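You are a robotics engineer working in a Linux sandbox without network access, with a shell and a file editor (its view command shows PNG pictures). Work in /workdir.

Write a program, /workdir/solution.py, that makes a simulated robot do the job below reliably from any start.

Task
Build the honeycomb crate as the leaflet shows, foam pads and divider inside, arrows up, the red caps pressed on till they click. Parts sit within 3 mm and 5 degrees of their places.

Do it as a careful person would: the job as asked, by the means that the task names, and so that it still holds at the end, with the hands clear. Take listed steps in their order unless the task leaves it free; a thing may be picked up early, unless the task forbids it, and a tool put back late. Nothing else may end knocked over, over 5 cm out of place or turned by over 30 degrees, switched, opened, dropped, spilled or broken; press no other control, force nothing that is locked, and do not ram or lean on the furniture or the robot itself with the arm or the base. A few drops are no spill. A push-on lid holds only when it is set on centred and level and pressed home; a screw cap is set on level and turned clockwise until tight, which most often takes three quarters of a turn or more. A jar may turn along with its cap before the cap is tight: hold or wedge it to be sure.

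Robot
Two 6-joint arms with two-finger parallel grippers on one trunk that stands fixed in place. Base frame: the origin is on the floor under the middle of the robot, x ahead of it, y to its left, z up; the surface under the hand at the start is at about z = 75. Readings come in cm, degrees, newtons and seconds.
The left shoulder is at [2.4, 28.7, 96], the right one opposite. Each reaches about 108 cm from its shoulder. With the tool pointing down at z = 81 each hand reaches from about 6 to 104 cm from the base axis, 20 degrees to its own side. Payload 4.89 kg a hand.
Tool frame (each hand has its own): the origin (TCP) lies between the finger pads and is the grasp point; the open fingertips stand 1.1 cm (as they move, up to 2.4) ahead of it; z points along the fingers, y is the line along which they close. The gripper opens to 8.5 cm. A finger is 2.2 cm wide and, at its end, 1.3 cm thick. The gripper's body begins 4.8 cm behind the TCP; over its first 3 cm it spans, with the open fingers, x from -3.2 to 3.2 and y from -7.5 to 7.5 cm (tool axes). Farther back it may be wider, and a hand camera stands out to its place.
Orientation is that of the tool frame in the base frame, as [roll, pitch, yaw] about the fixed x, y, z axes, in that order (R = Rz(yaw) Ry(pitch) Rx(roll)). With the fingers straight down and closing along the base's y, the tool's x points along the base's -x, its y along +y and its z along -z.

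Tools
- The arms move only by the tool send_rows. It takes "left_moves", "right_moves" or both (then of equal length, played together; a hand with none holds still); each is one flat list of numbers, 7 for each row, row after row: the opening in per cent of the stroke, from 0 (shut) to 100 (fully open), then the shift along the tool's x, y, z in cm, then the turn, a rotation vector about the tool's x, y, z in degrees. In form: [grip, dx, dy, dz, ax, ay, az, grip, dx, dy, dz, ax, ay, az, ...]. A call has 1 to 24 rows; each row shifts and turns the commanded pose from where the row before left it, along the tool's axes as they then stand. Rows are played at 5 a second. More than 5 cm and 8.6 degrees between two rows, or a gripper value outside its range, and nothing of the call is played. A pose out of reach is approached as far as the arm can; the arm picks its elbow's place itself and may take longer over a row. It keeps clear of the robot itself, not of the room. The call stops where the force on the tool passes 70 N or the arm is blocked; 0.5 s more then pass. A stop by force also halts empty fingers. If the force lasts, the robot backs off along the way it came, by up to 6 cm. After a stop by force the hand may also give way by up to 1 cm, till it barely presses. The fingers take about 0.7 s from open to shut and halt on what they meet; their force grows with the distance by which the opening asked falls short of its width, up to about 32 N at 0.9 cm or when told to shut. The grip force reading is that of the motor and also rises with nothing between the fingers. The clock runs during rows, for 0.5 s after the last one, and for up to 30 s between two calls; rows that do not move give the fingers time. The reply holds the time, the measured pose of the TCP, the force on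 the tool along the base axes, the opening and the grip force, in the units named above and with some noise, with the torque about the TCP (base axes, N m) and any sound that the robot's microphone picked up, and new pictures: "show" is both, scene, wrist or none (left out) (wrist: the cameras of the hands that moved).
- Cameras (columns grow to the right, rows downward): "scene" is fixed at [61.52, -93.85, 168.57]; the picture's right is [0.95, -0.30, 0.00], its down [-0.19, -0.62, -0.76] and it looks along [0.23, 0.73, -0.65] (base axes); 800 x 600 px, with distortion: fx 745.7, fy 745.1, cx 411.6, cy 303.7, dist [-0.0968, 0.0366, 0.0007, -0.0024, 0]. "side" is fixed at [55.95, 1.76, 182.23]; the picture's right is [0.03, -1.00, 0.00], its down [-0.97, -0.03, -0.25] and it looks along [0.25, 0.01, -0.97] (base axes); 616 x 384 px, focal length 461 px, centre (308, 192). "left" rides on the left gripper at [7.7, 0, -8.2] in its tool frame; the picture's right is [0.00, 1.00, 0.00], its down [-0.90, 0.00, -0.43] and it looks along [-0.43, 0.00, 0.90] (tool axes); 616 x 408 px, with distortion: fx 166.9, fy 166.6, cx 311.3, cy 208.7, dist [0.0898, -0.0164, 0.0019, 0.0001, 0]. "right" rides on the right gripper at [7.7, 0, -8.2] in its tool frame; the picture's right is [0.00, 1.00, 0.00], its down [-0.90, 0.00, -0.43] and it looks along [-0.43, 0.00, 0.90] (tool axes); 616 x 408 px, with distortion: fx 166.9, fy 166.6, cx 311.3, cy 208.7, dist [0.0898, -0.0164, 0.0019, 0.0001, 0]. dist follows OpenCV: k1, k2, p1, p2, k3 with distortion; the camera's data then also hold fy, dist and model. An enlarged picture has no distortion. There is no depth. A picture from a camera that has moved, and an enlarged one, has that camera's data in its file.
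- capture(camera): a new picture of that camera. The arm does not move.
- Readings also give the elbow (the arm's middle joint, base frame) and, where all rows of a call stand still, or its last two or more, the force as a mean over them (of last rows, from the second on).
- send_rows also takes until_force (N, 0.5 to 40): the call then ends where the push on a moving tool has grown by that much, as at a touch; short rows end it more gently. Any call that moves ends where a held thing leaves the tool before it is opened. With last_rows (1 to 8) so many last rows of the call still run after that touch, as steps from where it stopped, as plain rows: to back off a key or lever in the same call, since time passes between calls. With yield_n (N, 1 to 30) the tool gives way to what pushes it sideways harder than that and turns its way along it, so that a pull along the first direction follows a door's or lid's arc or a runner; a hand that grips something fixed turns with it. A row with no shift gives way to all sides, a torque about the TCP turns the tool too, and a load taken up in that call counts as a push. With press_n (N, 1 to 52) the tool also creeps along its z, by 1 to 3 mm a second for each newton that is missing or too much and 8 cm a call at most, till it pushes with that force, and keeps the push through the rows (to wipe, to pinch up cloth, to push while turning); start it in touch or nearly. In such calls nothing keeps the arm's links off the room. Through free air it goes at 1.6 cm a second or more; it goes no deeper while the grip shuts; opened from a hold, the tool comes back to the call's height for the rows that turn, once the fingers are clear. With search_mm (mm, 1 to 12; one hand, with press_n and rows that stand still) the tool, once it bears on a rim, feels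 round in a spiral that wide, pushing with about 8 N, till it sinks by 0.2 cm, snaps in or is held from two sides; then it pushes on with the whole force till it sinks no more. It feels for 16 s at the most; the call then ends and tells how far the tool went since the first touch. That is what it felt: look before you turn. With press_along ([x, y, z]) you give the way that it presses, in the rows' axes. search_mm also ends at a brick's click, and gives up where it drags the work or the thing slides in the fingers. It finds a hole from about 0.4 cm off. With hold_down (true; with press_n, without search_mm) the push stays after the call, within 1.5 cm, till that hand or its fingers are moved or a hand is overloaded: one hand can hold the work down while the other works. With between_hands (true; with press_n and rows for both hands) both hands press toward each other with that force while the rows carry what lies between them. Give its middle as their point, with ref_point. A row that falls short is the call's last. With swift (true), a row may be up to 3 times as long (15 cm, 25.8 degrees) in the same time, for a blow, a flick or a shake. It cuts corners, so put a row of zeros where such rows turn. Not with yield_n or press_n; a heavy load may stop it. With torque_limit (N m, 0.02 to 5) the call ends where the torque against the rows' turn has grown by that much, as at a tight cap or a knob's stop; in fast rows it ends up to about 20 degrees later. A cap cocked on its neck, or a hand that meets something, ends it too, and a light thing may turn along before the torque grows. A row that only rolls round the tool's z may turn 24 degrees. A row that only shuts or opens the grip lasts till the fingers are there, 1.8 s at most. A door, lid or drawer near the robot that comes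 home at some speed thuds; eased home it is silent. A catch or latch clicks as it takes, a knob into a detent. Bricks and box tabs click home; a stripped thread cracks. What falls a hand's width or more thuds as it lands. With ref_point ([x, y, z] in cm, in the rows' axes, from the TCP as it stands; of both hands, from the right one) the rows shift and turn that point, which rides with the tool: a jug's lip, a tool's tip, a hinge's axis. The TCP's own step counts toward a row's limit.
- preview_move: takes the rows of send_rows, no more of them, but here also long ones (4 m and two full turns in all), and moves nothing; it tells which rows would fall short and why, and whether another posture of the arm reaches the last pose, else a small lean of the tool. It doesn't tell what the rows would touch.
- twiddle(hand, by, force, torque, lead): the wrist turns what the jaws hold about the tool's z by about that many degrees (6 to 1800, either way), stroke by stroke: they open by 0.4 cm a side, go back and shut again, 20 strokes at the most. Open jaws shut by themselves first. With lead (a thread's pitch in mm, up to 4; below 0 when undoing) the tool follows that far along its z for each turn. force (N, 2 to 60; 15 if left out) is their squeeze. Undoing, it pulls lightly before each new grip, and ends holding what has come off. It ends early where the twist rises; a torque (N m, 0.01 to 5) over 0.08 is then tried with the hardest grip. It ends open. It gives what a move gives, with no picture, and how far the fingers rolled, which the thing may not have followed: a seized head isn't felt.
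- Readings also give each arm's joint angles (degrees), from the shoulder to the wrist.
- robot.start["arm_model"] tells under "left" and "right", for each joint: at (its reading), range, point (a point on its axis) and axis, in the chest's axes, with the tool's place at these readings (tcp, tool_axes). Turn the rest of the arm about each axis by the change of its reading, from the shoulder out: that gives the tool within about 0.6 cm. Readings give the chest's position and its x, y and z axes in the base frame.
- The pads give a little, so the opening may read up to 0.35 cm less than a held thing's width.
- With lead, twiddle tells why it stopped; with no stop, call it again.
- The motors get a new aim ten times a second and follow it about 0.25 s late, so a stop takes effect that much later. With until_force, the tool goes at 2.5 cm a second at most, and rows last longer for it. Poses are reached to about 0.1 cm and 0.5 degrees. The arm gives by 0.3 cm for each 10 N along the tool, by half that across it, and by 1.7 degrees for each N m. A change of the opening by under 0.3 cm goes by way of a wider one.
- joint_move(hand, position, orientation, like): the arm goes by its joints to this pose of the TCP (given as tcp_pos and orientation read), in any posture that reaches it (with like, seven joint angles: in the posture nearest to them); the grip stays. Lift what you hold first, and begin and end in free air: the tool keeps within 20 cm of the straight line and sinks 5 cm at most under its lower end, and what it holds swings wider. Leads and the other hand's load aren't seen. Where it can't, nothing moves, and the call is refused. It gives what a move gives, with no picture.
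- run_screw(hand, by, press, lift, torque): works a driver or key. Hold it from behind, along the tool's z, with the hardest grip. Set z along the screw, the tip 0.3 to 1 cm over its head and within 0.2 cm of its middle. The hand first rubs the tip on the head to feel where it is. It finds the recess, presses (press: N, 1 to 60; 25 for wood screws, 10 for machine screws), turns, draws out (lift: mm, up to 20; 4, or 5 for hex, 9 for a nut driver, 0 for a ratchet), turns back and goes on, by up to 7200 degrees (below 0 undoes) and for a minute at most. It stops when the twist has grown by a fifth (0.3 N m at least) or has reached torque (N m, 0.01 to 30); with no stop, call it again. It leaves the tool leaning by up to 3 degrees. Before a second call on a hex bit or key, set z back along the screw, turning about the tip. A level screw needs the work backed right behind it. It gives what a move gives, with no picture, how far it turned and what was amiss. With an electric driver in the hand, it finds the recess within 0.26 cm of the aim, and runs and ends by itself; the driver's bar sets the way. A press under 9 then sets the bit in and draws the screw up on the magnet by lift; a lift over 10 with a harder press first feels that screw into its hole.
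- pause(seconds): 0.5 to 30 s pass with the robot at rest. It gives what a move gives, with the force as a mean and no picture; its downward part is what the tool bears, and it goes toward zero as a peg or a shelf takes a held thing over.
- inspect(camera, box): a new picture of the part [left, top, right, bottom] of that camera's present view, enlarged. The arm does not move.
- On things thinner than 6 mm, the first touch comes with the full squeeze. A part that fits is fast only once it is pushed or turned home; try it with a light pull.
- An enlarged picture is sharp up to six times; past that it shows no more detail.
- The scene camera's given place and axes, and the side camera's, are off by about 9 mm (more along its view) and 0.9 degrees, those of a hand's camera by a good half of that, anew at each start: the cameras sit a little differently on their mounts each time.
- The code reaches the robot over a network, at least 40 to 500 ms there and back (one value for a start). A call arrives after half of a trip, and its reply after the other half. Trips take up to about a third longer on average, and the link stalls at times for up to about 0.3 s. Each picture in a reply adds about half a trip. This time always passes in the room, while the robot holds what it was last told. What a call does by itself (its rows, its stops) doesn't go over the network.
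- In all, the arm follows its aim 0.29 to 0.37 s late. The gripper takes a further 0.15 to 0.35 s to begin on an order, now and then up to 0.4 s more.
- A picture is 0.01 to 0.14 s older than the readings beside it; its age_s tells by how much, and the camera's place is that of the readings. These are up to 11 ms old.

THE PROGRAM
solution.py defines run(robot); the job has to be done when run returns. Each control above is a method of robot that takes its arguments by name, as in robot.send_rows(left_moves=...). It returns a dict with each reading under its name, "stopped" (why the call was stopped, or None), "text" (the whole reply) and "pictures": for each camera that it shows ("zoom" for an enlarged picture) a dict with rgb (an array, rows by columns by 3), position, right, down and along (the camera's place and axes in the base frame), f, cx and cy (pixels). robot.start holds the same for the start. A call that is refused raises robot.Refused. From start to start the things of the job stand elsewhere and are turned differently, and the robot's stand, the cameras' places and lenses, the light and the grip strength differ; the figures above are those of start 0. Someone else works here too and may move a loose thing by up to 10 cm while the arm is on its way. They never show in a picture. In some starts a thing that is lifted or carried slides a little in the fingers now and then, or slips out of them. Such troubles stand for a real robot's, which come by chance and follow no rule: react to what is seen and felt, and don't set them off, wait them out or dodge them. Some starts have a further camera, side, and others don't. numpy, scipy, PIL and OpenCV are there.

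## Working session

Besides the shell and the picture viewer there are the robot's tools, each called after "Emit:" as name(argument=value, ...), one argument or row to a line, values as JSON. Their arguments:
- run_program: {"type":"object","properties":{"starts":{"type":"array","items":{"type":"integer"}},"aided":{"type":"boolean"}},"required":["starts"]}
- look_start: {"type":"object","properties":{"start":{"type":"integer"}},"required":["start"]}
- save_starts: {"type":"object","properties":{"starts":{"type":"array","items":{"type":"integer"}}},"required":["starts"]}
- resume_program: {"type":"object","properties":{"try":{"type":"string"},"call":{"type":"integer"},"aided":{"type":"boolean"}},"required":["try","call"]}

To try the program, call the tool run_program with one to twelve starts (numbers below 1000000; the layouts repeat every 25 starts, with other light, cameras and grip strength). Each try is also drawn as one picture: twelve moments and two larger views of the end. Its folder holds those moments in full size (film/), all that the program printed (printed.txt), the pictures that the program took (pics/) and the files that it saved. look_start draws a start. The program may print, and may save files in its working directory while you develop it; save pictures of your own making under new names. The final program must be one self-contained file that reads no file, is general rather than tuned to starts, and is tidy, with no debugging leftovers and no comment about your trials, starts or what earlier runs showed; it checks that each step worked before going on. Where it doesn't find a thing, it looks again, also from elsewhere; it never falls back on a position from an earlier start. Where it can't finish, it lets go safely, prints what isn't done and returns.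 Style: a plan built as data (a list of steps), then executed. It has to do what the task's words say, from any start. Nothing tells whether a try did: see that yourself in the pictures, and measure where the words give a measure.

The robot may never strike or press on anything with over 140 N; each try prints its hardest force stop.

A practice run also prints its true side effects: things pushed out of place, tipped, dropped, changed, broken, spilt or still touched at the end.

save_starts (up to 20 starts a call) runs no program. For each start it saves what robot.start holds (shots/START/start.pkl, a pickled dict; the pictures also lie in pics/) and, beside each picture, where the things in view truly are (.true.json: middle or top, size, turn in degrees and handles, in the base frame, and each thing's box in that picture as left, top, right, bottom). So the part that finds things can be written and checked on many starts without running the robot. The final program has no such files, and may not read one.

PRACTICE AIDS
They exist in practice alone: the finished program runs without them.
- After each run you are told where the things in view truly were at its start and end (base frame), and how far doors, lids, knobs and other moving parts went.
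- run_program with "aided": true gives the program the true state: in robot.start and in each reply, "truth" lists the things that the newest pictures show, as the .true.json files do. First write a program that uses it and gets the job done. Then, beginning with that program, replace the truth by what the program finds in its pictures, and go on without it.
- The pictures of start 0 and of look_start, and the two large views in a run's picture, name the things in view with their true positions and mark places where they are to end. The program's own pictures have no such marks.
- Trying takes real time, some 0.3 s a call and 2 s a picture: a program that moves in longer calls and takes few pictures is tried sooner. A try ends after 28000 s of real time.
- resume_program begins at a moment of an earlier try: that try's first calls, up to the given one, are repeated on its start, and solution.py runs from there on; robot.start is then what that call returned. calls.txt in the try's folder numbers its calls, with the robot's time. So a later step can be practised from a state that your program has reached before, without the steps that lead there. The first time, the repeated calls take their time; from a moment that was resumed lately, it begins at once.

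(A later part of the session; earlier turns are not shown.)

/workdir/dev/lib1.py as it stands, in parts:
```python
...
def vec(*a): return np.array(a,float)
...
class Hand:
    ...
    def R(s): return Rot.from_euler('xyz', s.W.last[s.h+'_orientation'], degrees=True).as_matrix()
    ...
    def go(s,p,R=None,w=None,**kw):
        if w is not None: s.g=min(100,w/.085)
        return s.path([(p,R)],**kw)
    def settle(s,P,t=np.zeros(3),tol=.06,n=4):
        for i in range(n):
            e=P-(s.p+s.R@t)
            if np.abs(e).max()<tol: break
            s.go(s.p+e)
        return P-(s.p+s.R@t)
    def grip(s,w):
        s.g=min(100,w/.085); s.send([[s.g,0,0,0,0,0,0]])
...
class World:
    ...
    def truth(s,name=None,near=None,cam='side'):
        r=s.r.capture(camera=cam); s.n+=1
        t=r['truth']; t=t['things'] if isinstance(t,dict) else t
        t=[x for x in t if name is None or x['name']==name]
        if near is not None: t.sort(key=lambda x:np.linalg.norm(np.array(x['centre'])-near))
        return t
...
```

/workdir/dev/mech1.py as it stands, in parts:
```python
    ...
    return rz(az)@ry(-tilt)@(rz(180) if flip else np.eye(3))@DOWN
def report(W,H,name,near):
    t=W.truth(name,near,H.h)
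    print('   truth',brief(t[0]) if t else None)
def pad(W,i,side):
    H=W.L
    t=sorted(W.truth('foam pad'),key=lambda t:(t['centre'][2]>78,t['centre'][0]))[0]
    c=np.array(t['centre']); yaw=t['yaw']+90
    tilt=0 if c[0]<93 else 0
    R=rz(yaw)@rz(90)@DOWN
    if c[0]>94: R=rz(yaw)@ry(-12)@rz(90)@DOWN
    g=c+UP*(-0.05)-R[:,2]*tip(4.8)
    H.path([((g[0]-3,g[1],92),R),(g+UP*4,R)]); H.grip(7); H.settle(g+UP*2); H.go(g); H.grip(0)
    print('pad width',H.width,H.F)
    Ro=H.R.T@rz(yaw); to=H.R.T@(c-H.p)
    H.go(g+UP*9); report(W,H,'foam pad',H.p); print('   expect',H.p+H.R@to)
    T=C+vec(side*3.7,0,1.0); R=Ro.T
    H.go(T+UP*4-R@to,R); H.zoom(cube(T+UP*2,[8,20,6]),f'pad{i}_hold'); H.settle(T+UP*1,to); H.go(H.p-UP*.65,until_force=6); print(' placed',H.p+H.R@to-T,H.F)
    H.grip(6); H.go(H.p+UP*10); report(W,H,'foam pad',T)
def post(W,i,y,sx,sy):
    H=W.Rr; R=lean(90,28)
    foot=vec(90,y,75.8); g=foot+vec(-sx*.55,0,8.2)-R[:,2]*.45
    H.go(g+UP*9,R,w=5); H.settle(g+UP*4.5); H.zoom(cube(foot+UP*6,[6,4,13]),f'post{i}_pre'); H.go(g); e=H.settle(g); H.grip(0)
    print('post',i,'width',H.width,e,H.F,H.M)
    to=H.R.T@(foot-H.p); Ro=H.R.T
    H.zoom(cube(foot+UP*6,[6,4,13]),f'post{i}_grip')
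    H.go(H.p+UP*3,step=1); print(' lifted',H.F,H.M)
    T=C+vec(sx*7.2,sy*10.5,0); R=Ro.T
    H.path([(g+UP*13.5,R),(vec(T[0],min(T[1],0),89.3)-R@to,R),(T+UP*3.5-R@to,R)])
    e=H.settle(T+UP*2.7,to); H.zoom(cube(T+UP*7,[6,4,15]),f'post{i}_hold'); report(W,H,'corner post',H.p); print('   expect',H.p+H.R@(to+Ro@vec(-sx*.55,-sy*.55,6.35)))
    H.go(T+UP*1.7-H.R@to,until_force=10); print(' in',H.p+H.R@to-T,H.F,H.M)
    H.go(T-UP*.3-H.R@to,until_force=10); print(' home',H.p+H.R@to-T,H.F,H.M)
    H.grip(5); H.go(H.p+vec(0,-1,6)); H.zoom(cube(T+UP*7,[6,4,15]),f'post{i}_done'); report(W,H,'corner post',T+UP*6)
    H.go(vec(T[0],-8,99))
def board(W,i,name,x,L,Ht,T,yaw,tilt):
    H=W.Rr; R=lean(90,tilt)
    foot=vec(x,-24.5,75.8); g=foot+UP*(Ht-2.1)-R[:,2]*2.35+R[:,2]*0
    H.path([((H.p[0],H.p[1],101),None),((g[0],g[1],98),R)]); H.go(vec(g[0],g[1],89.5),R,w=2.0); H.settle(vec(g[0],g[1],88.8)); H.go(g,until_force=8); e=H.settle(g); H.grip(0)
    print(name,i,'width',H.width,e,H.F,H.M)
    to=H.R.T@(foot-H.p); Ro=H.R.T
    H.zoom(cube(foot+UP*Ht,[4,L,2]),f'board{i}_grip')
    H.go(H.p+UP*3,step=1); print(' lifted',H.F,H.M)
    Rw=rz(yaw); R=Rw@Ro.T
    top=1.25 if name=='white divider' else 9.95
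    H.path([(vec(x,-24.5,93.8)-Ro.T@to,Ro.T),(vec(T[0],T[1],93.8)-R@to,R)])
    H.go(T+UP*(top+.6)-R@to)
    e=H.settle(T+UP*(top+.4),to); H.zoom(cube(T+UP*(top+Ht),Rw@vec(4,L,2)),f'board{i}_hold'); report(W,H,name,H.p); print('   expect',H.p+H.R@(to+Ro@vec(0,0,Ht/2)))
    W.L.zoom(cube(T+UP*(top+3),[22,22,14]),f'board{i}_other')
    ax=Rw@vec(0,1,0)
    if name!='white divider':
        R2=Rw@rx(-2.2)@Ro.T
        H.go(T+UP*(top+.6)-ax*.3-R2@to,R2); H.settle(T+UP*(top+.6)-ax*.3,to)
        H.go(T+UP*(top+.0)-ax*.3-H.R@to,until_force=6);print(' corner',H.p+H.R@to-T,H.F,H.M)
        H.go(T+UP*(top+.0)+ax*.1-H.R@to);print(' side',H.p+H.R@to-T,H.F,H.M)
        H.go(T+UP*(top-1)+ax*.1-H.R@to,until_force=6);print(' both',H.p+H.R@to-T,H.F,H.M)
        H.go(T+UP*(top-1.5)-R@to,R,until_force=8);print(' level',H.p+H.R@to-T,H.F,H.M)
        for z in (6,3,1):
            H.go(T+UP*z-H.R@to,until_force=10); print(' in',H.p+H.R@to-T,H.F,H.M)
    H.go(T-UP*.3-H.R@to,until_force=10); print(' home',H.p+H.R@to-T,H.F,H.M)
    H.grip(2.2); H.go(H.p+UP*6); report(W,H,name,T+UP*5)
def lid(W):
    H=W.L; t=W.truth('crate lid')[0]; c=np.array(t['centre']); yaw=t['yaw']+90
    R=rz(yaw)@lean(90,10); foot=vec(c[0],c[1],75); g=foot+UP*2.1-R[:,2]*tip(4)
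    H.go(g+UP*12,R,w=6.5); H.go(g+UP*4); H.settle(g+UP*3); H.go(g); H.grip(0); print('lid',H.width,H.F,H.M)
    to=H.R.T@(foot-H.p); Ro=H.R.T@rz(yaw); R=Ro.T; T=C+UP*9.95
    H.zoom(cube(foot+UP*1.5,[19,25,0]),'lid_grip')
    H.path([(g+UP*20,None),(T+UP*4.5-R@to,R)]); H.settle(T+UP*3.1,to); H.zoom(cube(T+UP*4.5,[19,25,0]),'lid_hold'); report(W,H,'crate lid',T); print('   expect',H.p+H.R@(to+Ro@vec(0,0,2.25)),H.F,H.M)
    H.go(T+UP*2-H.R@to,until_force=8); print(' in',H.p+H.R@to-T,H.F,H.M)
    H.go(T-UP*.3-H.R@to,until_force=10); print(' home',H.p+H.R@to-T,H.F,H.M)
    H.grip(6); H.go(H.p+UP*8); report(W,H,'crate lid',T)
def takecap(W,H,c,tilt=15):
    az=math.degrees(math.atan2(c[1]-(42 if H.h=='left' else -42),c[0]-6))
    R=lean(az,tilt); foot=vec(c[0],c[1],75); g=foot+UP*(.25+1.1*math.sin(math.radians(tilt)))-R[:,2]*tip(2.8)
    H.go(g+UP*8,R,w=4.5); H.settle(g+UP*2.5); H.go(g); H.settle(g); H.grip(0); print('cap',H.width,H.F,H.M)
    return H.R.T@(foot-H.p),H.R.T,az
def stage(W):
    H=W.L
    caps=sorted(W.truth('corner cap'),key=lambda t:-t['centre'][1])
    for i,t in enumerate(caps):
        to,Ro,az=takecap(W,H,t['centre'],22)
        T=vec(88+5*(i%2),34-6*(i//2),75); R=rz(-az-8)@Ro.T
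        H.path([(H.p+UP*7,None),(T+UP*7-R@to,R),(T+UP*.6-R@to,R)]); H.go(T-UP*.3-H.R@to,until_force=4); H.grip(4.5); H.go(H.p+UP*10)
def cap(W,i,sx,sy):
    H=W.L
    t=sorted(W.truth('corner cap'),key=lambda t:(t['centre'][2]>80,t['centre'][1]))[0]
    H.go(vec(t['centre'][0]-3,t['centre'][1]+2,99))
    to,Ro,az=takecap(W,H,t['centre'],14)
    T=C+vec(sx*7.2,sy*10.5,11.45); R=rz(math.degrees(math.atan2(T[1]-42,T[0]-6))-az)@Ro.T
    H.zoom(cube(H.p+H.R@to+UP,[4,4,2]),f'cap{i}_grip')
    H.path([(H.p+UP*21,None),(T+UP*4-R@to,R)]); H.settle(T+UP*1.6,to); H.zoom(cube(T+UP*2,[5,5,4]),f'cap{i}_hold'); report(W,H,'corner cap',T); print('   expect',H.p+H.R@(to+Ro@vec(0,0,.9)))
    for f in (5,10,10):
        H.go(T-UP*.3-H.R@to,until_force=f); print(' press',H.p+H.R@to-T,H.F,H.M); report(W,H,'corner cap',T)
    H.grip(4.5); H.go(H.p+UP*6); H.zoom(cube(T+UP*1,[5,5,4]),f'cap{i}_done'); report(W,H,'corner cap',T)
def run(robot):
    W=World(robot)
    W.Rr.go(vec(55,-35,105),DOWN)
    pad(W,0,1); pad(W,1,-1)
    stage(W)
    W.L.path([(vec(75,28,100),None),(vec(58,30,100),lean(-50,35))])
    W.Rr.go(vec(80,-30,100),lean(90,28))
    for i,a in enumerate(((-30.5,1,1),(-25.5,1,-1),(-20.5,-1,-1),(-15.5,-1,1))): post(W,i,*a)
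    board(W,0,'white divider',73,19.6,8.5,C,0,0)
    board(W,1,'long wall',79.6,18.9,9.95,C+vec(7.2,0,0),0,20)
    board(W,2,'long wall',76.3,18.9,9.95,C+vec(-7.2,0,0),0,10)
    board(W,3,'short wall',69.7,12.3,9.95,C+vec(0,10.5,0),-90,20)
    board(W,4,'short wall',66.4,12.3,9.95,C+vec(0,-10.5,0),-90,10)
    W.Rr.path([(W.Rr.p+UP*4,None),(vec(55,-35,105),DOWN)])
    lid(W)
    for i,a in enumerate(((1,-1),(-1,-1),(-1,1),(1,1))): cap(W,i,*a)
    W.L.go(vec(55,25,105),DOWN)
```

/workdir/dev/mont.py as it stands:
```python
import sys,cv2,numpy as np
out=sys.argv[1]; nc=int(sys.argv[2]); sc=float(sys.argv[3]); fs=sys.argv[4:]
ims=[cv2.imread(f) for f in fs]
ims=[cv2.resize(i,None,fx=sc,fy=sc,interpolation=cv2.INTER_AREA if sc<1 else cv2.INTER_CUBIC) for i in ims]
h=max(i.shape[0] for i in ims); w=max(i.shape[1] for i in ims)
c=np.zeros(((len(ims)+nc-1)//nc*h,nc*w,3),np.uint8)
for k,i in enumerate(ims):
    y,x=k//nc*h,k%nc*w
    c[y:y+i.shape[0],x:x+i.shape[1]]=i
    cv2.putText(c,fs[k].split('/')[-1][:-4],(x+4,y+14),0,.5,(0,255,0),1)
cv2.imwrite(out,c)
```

```bash
cd /workdir; cat runs/010_start0/printed.txt | cut -c1-220
```

```text
pad width 4.78 [0.2 1.2 0.1]
   truth ('foam pad', [89.0, 30.6, 84.8], -90.0, 0)
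   expect [88.96 30.59 84.8 ]
 placed [-0.01  0.02  0.52] [-1.9 -0.4  1.8]
   truth ('foam pad', [78.8, 4.0, 81.3], -90.0, 0)
pad width 5.0 [ 0.4 -0.4 -0.3]
   truth ('foam pad', [97.9, 31.8, 85.1], -91.0, 0)
   expect [97.8  31.73 85.01]
 placed [ 0.   -0.05  0.25] [-0.5 -0.2 -0.4]
   truth ('foam pad', [71.6, 3.9, 81.3], -90.0, 0)
cap 2.76 [0.6 0.2 0.9] [ 0.02 -0.01 -0.04]
   # 50 stopped in row 1 (left hand): the force on the tool changed by as much as was asked; the commanded pose now lies on the row's line, as far along as the tool got
cap 2.79 [ 0.4 -0.2  0.4] [-0.05  0.04 -0.03]
   # 62 stopped in row 1 (left hand): the force on the tool changed by as much as was asked; the commanded pose now lies on the row's line, as far along as the tool got
cap 2.78 [0.  0.4 0.5] [-0.01 -0.01  0.01]
   # 76 stopped in row 1 (left hand): the force on the tool changed by as much as was asked; the commanded pose now lies on the row's line, as far along as the tool got
cap 2.81 [0.2 0.5 0.7] [-0.01  0.   -0.01]
   # 88 stopped in row 1 (left hand): the force on the tool changed by as much as was asked; the commanded pose now lies on the row's line, as far along as the tool got
post 0 width 3.07 [ 0.05 -0.05  0.04] [-0.6  0.   1.1] [ 0.01  0.01 -0.02]
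 lifted [-0.1  0.3 -0.5] [ 0.   -0.03 -0.02]
   truth ('corner post', [81.8, 13.9, 89.2], 180.0, 1)
   expect [81.85 13.97 89.37]
 in [-0.05 -0.12  1.66] [-0.3  0.3 -0.2] [ 0.   -0.03 -0.01]
 home [-0.02 -0.02  0.23] [-0.9 -0.9  6.2] [-0.07 -0.03 -0.01]
   truth ('corner post', [81.8, 14.0, 86.6], 180.0, 0)
post 1 width 3.08 [-0.05  0.1  -0.06] [ 0.3 -0.5  0. ] [-0.03  0.01  0.01]
 lifted [-1.5 -1.  -0.5] [ 0.02 -0.01  0.  ]
   truth ('corner post', [81.9, -6.0, 89.3], 90.0, 0)
   expect [81.82 -6.   89.32]
 in [-0.01 -0.03  1.75] [-0.7 -0.3 -1. ] [0.   0.04 0.04]
 home [ 0.1  -0.06 -0.01] [-2.3  0.1  6.5] [0.03 0.14 0.  ]
   truth ('corner post', [82.0, -6.0, 86.6], 90.0, 0)
post 2 width 3.09 [ 0.04 -0.02  0.04] [ 0.1 -0.5  0.7] [ 0.01  0.   -0.02]
 lifted [ 0.2 -0.8 -0.1] [-0.01  0.01  0.03]
   truth ('corner post', [68.5, -6.0, 89.3], 0.0, 0)
   expect [68.52 -5.96 89.33]
 in [0.02 0.11 1.76] [0.  0.  0.5] [-0.02  0.03 -0.02]
 home [-0.05  0.07 -0.  ] [1.  0.7 5.4] [0.04 0.   0.04]
   truth ('corner post', [68.4, -5.9, 86.6], 0.0, 0)
post 3 width 3.08 [-0.08  0.05 -0.04] [-0.2  0.2  1.2] [-0.01 -0.01 -0.03]
 lifted [ 0.2 -0.1  0.1] [ 0.   -0.02 -0.03]
   truth ('corner post', [68.6, 13.9, 89.2], -90.0, 1)
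   expect [68.55 13.84 89.41]
 in [-0.02 -0.06  1.73] [ 0.4  0.3 -0.2] [ 0.03 -0.03 -0.02]
   # 186 stopped in row 1 (right hand): the force on the tool changed by as much as was asked; the commanded pose now lies on the row's line, as far along as the tool got
 home [0.03 0.07 0.25] [0.2 0.8 0.9] [ 0.05  0.02 -0.02]
   truth ('corner post', [68.7, 14.1, 86.6], -90.0, 0)
   # 196 stopped in row 2 (right hand): the force on the tool changed by as much as was asked; the commanded pose now lies on the row's line, as far along as the tool got
white divider 0 width 1.01 [ 0.04 -0.02 -0.13] [-1.2 -0.9 30.9] [0.01 1.04 0.01]
 lifted [-1.   0.3 -0.4] [-0.01  0.    0.01]
   truth ('white divider', [75.2, 4.0, 86.4], -90.0, 1)
   expect [75.24  4.   86.26]
   # 210 stopped in row 1 (right hand): the force on the tool changed by as much as was asked; the commanded pose now lies on the row's line, as far along as the tool got
 home [-0.06 -0.01  1.42] [-0.4 -0.7 -1.2] [-0.02  0.03  0.01]
   truth ('white divider', [75.1, 4.1, 84.5], -90.0, 0)
long wall 1 width 1.0 [ 0.   -0.03 -0.04] [-0.4 -0.5  0.1] [ 0.   -0.03  0.03]
 lifted [ 1.4 -0.8 -0.6] [ 0.02 -0.01  0.03]
   truth ('long wall', [82.4, 4.0, 95.6], -90.0, 0)
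   expect [82.35  4.05 95.64]
 corner [ 0.05 -0.31  9.99] [-0.6  0.2  0.1] [ 0.01 -0.03  0.  ]
 side [-0.06  0.12  9.99] [-0.8  0.6 -0.2] [-0.01 -0.02  0.04]
 both [-0.02  0.12  8.78] [-0.3  0.1  0.6] [-0.01  0.    0.01]
 level [0.08 0.07 8.56] [ 0.2 -0.4 -0.1] [0.01 0.02 0.01]
 in [0.04 0.11 5.83] [ 0.   0.8 -0.5] [0.   0.02 0.01]
 in [0.12 0.06 3.18] [-1.2 -0.1  0.8] [-0.02  0.04 -0.06]
 in [ 0.16 -0.18  0.99] [ 0.   1.9 -0.8] [ 0.09  0.   -0.01]
 home [-0.    0.03 -0.03] [1.4 0.6 3.6] [-0.08 -0.1  -0.06]
   truth ('long wall', [82.4, 4.0, 85.3], -90.0, 0)
long wall 2 width 1.01 [0.04 0.01 0.03] [ 0.5 -0.8  0.4] [-0.01 -0.03  0.02]
 lifted [ 1.1  0.5 -0.3] [ 0.02 -0.01 -0.02]
   truth ('long wall', [67.9, 4.0, 95.7], -90.0, 0)
   expect [67.94  3.96 95.68]
 corner [-0.05 -0.26  9.9 ] [-0.5  0.4 -0.5] [ 0.   -0.03  0.  ]
 side [0.08 0.07 9.91] [-0.3  0.1  0.3] [-0.03  0.01  0.02]
 both [-0.14  0.13  9.09] [ 0.3 -0.1 -0.3] [-0.03  0.02  0.01]
 level [ 0.12 -0.07  8.43] [ 0.2 -0.1 -0.3] [-0.03  0.03 -0.02]
 in [-0.09  0.08  6.06] [ 0.4 -0.6  0.2] [-0.01 -0.06 -0.04]
 in [0.02 0.09 2.94] [ 1.1 -0.7  0.1] [-0.06 -0.09 -0.03]
 in [ 0.19 -0.08  1.14] [-0.4  0.7 -0.8] [-0.04  0.06 -0.05]
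 home [-0.02 -0.    0.  ] [0.2 0.8 5.5] [-0.14 -0.02 -0.07]
   truth ('long wall', [68.0, 4.0, 85.3], -90.0, 0)
short wall 3 width 1.01 [ 0.   -0.   -0.01] [-0.5  0.2 -0.7] [ 0.01 -0.01  0.01]
 lifted [-0.9  0.  -0.6] [ 0.02 -0.01  0.  ]
   truth ('short wall', [74.7, 14.4, 94.2], -180.0, 11)
   expect [75.17 14.5  95.58]
 corner [-0.22 -0.05 10.06] [ 2.  -0.4  2.2] [ 0.   -0.11  0.  ]
 side [-0.05 -0.05  9.98] [3.5 0.4 4.5] [ 0.07  0.05 -0.02]
 both [0.12 0.01 8.93] [3.3 0.  7.2] [-0.04  0.24  0.02]
 level [-0.   -0.04  8.74] [ 4.5  0.  12.2] [ 0.04  0.1  -0.03]
   # 307 stopped in row 1 (right hand): the force on the tool changed by as much as was asked; the commanded pose now lies on the row's line, as far along as the tool got
 in [ 0.3  -0.07  8.22] [ 3.6 -0.8  1.2] [-0.1  -0.34  0.11]
   # 308 stopped in row 1 (right hand): the force on the tool changed by as much as was asked; the commanded pose now lies on the row's line, as far along as the tool got
 in [ 0.21 -0.08  8.28] [ 3.5 -0.6  2.8] [-0.02 -0.38  0.01]
   # 309 stopped in row 1 (right hand): the force on the tool changed by as much as was asked; the commanded pose now lies on the row's line, as far along as the tool got
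 in [ 0.21 -0.04  8.27] [ 3.3 -1.3  2.1] [-0.1  -0.34  0.04]
   # 310 stopped in row 1 (right hand): the force on the tool changed by as much as was asked; the commanded pose now lies on the row's line, as far along as the tool got
 home [ 0.2  -0.1   8.28] [ 3.5 -0.4  2.5] [-0.05 -0.31  0.06]
   truth ('short wall', [75.3, 14.4, 85.3], 180.0, 0)
short wall 4 width 1.02 [-0.03 -0.04 -0.01] [0.1 0.9 0.1] [0.03 0.   0.01]
 lifted [-0.5 -0.6 -0.6] [-0.01 -0.01 -0.04]
   truth ('short wall', [75.3, -6.4, 95.6], -180.0, 2)
   expect [75.33 -6.49 95.59]
   # 335 stopped in row 1 (right hand): the force on the tool changed by as much as was asked; the commanded pose now lies on the row's line, as far along as the tool got
 corner [-0.22 -0.01 10.3 ] [-0.7 -0.4  1.8] [ 0.02 -0.03  0.01]
 side [ 0.13  0.03 10.33] [-1.  -0.1  7. ] [ 0.07 -0.22  0.01]
   # 337 stopped in row 1 (right hand): the force on the tool changed by as much as was asked; the commanded pose now lies on the row's line, as far along as the tool got
 both [ 0.14  0.07 10.29] [ 0.2  0.2 -0.2] [ 0.01 -0.02  0.  ]
   # 338 stopped in row 1 (right hand): the force on the tool changed by as much as was asked; the commanded pose now lies on the row's line, as far along as the tool got
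 level [ 0.01  0.06 10.02] [-0.7 -0.2  0.9] [ 0.01 -0.15 -0.02]
   # 339 stopped in row 1 (right hand): the force on the tool changed by as much as was asked; the commanded pose now lies on the row's line, as far along as the tool got
 in [0.11 0.06 9.96] [-0.3  0.2  0.2] [-0.02 -0.01 -0.02]
   # 340 stopped in row 1 (right hand): the force on the tool changed by as much as was asked; the commanded pose now lies on the row's line, as far along as the tool got
 in [0.05 0.05 9.98] [-0.8 -0.5  1.7] [ 0.03 -0.14 -0.01]
   # 341 stopped in row 1 (right hand): the force on the tool changed by as much as was asked; the commanded pose now lies on the row's line, as far along as the tool got
 in [0.12 0.04 9.98] [-0.4  0.9  1.6] [ 0.05 -0.08 -0.02]
   # 342 stopped in row 1 (right hand): the force on the tool changed by as much as was asked; the commanded pose now lies on the row's line, as far along as the tool got
 home [0.09 0.07 9.96] [0.6 0.1 1.1] [ 0.05 -0.17  0.  ]
   truth ('short wall', [74.7, -6.6, 92.8], 180.0, 23)
lid 4.04 [-0.1  0.4  0.3] [-0.03  0.01  0.  ]
   truth ('crate lid', [75.1, 4.1, 95.6], -90.0, 0)
   expect [75.17  4.1  95.54] [-0.3  0.6 -0.2] [-0.02 -0.02  0.  ]
 in [ 0.08 -0.03  1.93] [-0.7  0.5  0. ] [-0.02  0.   -0.07]
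 home [0.   0.06 0.04] [ 1.2 -1.3  6.9] [ 0.12  0.24 -0.06]
   truth ('crate lid', [75.2, 4.0, 92.5], -90.0, 0)
cap 2.76 [-1.2 -0.2 -0.3] [ 0.02  0.05 -0.02]
   truth ('corner cap', [82.4, -6.4, 94.4], -2.0, 0)
   expect [82.35 -6.4  94.34]
   # 384 heard: snap
   # 384 stopped in row 1 (left hand): the force on the tool changed by as much as was asked; the commanded pose now lies on the row's line, as far along as the tool got
 press [-0.01  0.05  0.12] [0.3 0.2 1.7] [-0.01  0.02  0.01]
   truth ('corner cap', [82.4, -6.5, 92.8], -2.0, 0)
 press [ 0.06 -0.03  0.09] [-0.3 -0.5  8.1] [0.01 0.03 0.02]
   truth ('corner cap', [82.5, -6.6, 92.7], -2.0, 0)
 press [ 0.08 -0.06  0.07] [-0.2  0.3 12.1] [-0.08  0.03  0.01]
   truth ('corner cap', [82.5, -6.6, 92.7], -2.0, 0)
   truth ('corner cap', [82.5, -6.6, 92.7], -2.0, 0)
cap 2.77 [-0.3  0.   0.4] [-0.04 -0.01  0.  ]
   truth ('corner cap', [68.0, -6.6, 94.3], 17.0, 0)
   expect [68.05 -6.56 94.29]
   # 411 heard: snap
   # 411 stopped in row 1 (left hand): the force on the tool changed by as much as was asked; the commanded pose now lies on the row's line, as far along as the tool got
 press [ 0.09 -0.08  0.09] [ 0.3 -0.6  0.2] [ 0.02 -0.04  0.02]
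   truth ('corner cap', [68.1, -6.6, 92.7], 17.0, 0)
 press [-0.   -0.01  0.09] [ 1.4 -1.3  6.3] [-0.04 -0.09 -0.04]
   truth ('corner cap', [68.0, -6.5, 92.8], 17.0, 0)
 press [ 0.02 -0.05  0.08] [ 1.4 -0.3 14.4] [-0.05 -0.09 -0.03]
   truth ('corner cap', [68.0, -6.6, 92.7], 17.0, 0)
   truth ('corner cap', [68.1, -6.6, 92.7], 17.0, 0)
cap 2.76 [ 0.7  0.1 -0.8] [-0.03 -0.02  0.  ]
   truth ('corner cap', [68.0, 14.5, 94.3], -35.0, 0)
   expect [68.   14.55 94.23]
   # 438 heard: snap
   # 438 stopped in row 1 (left hand): the force on the tool changed by as much as was asked; the commanded pose now lies on the row's line, as far along as the tool got
 press [0.02 0.02 0.05] [-0.5  0.9  0. ] [-0.04 -0.04 -0.03]
   truth ('corner cap', [68.1, 14.5, 92.8], -35.0, 0)
 press [0.02 0.   0.05] [ 0.1 -0.1  3.8] [-0.02  0.01  0.02]
   truth ('corner cap', [68.1, 14.5, 92.7], -35.0, 0)
 press [ 0.05 -0.01  0.04] [-2.2  1.4 11. ] [-0.01  0.   -0.01]
   truth ('corner cap', [68.1, 14.4, 92.7], -35.0, 0)
   truth ('corner cap', [68.1, 14.4, 92.7], -35.0, 0)
cap 2.77 [-0.6 -0.9  1.1] [ 0.   -0.01  0.03]
   truth ('corner cap', [82.3, 14.4, 94.3], -12.0, 1)
   expect [82.33 14.49 94.3 ]
   # 466 heard: snap
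   # 466 stopped in row 1 (left hand): the force on the tool changed by as much as was asked; the commanded pose now lies on the row's line, as far along as the tool got
 press [0.17 0.09 0.1 ] [ 0.3 -0.3  0.6] [ 0.1  -0.09 -0.02]
   truth ('corner cap', [82.5, 14.4, 92.8], -12.0, 1)
 press [ 0.03 -0.01  0.07] [1.8 0.5 8.5] [ 0.12 -0.19  0.02]
   truth ('corner cap', [82.4, 14.4, 92.8], -12.0, 0)
 press [0.02 0.01 0.07] [ 1.4  0.5 13.5] [ 0.09 -0.13  0.  ]
   truth ('corner cap', [82.4, 14.4, 92.7], -12.0, 0)
   truth ('corner cap', [82.4, 14.4, 92.7], -12.0, 0)
```

```bash
cd /workdir/runs/010_start0; python3 ../../dev/mont.py m.png 4 .75 pad0_hold.png post0_pre.png post0_grip.png post0_hold.png post0_done.png post3_hold.png board0_grip.png board0_hold.png board0_other.png board1_hold.png board1_other.png board3_grip.png board3_hold.png board3_other.png board4_hold.png board4_other.png lid_grip.png lid_hold.png cap0_hold.png cap0_done.png
```

```text
(no output)
```

View /workdir/runs/010_start0/m.png

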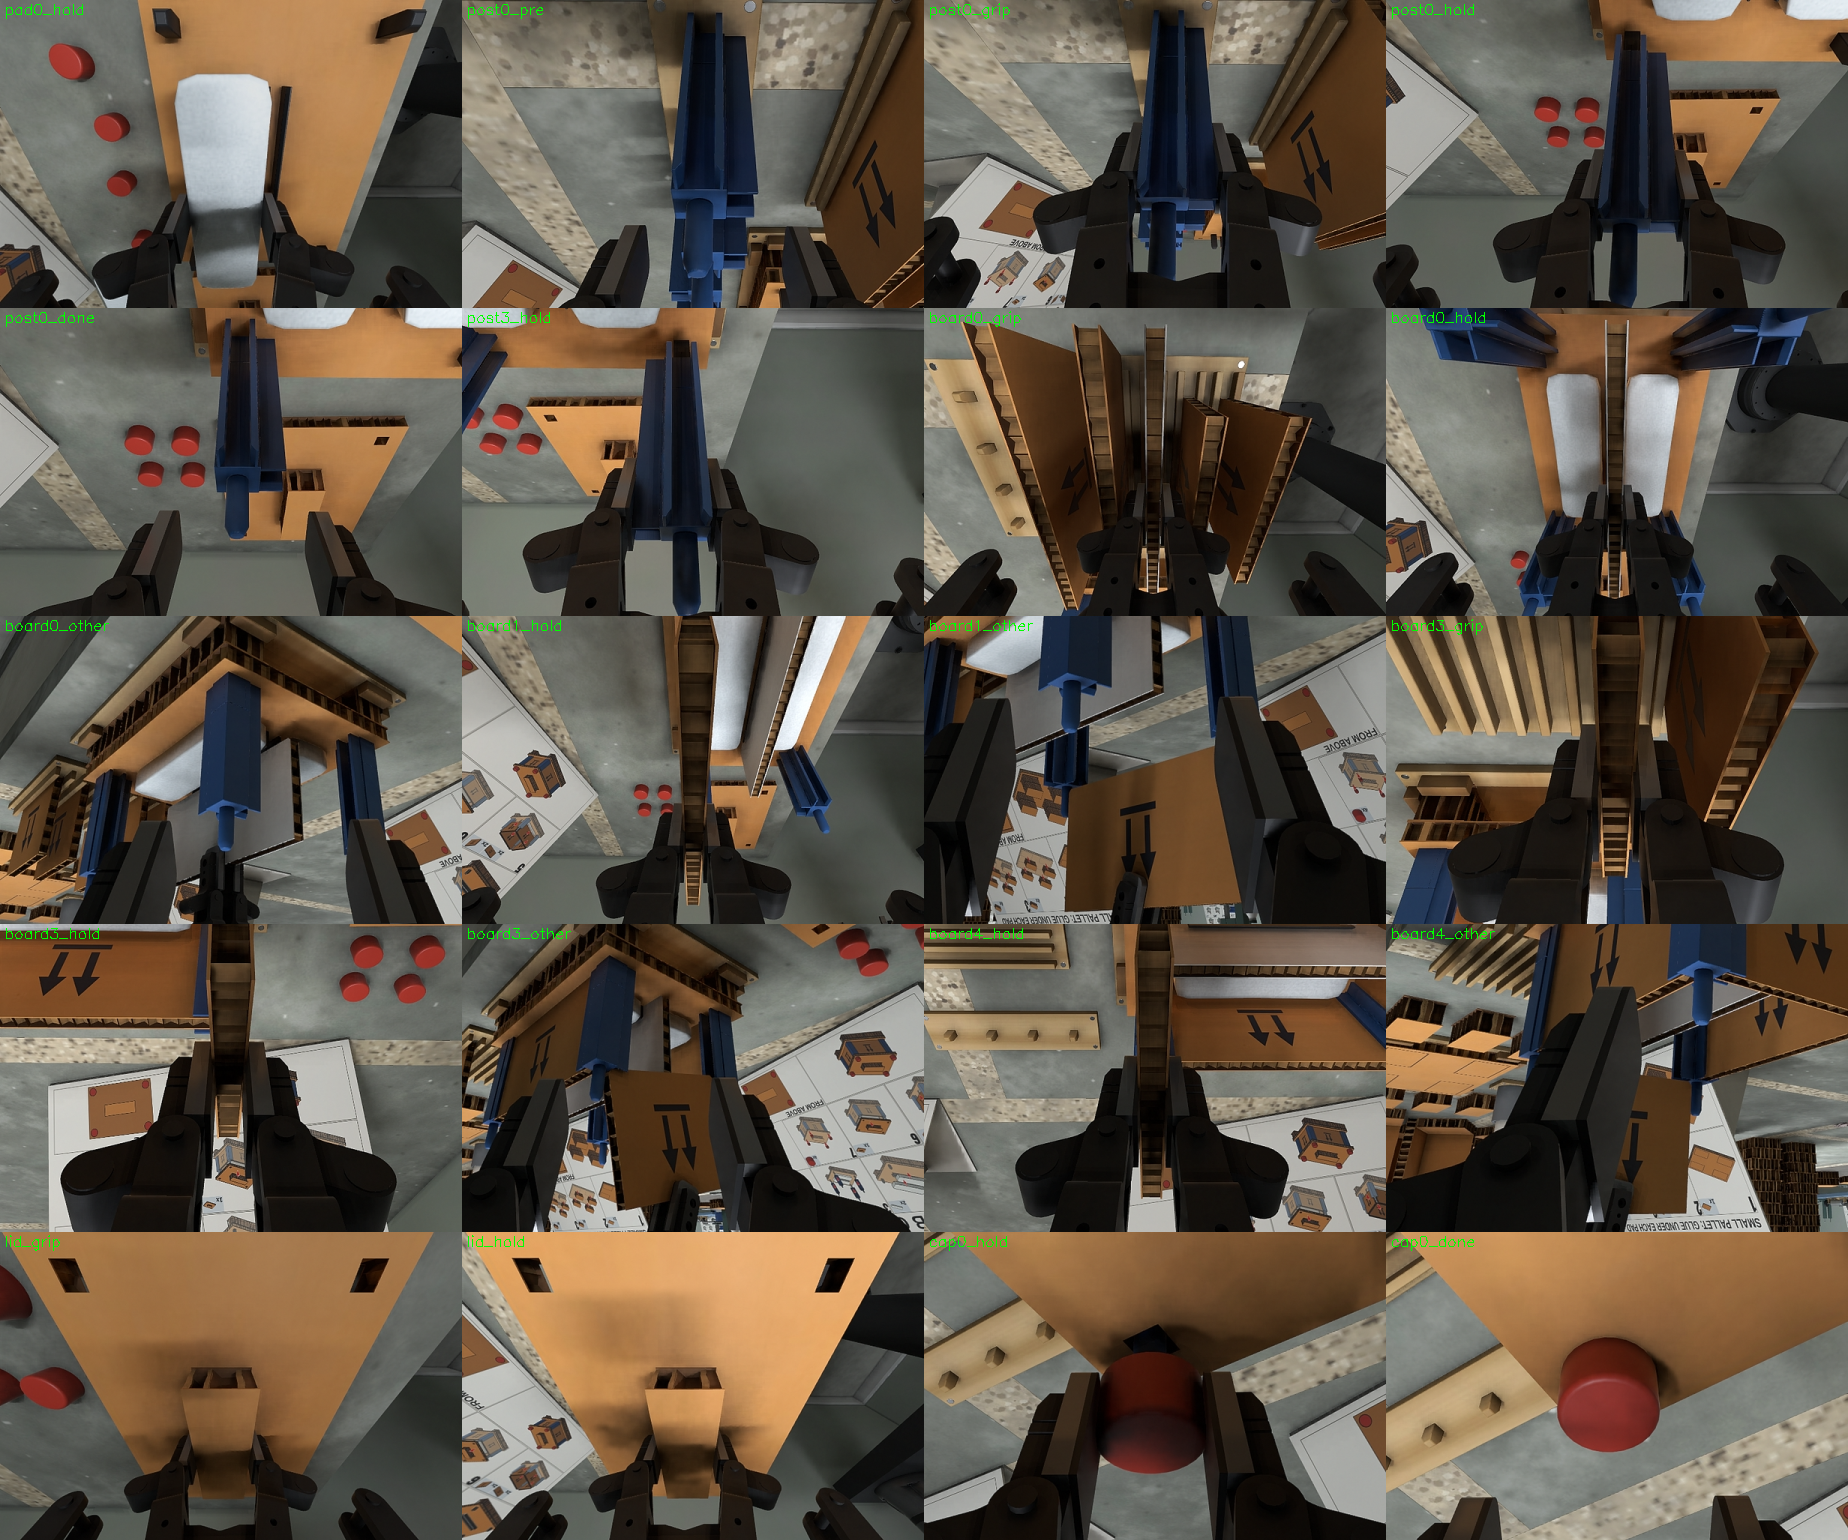

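```bash
cd /workdir; python3 - <<'E'
s=open('dev/mech1.py').read()
import re
s=s.replace("g=foot+UP*(Ht-2.1)-R[:,2]*2.35+R[:,2]*0","g=foot+UP*(Ht-{0:1.6,1:2.5,2:4.5,3:2.5,4:4.5}[i])-R[:,2]*2.35")
s=s.replace("H.grip(2.2); H.go(H.p+UP*6)","H.grip(2.4); H.go(H.p+UP*8)")
s=s.replace("def report(W,H,name,near):","""def chk(W,H,name,to,Ro,c,tag):
    ex=H.p+H.R@(to+Ro@np.array(c)); t=W.truth(name,ex,H.h)
    print('CHK',tag,name,W.last['clock'],'w',H.width,(np.array(t[0]['centre'])-ex,t[0]['tilt']) if t else None)
def before(W,H,name,c):
    t=W.truth(name,c,H.h); d=np.array(t[0]['centre'])-c if t else None
    if d is None or np.abs(d[:2]).max()>.25: print('MOVED',name,c,d,W.last['clock'])
def report(W,H,name,near):
    return""")
s=re.sub(r"print\('   expect'[^\n]*","pass",s)
s=s.replace("H.settle(g+UP*2); H.go(g); H.grip(0)\n    print('pad","H.settle(g+UP*2); before(W,H,'foam pad',c); H.go(g); H.grip(0)\n    print('pad")
s=s.replace("H.go(g+UP*9); report","H.go(g+UP*9); chk(W,H,'foam pad',to,Ro,[0,0,0],'up'); report")
s=s.replace("H.settle(T+UP*1,to);","H.settle(T+UP*1,to); chk(W,H,'foam pad',to,Ro,[0,0,0],'there');")
s=s.replace("H.settle(g+UP*4.5);","H.settle(g+UP*4.5); before(W,H,'corner post',foot+vec(-sx*.55,-sy*.55,6.35));")
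s=s.replace("e=H.settle(T+UP*2.7,to);","e=H.settle(T+UP*2.7,to); chk(W,H,'corner post',to,Ro,[-sx*.55,-sy*.55,6.35],'there');")
s=s.replace("H.go(H.p+UP*3,step=1); print(' lifted',H.F,H.M)\n    T=","H.go(H.p+UP*3,step=1); chk(W,H,'corner post',to,Ro,[-sx*.55,-sy*.55,6.35],'up')\n    T=")
s=s.replace("H.go(H.p+UP*3,step=1); print(' lifted',H.F,H.M)\n    Rw","H.go(H.p+UP*3,step=1); chk(W,H,name,to,Ro,[0,0,Ht/2],'up')\n    Rw")
s=s.replace("e=H.settle(T+UP*(top+.4),to);","e=H.settle(T+UP*(top+.4),to); chk(W,H,name,to,Ro,[0,0,Ht/2],'there');")
s=s.replace("H.settle(g+UP*3); H.go(g)","H.settle(g+UP*3); before(W,H,'crate lid',c); H.go(g)")
s=s.replace("H.settle(T+UP*3.1,to);","H.settle(T+UP*3.1,to); chk(W,H,'crate lid',to,Ro,[0,0,2.25],'there');")
s=s.replace("H.settle(g+UP*2.5);","H.settle(g+UP*2.5); before(W,H,'corner cap',np.array(c));")
s=s.replace("(T+UP*.6-R@to,R)]);","(T+UP*.6-R@to,R)]); chk(W,H,'corner cap',to,Ro,[0,0,.9],'staged');")
s=s.replace("H.settle(T+UP*1.6,to);","H.settle(T+UP*1.6,to); chk(W,H,'corner cap',to,Ro,[0,0,.9],'there');")
s=s.replace("for f in (5,10,10):","for f in (10,):")
s=s.replace("def run(robot):","Hand.zoom=lambda *a,**k:None\ndef run(robot):")
open('dev/mech2.py','w').write(s)
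E
cat dev/lib1.py dev/mech2.py > solution.py; python3 -m py_compile solution.py
```

```text
(no output)
```

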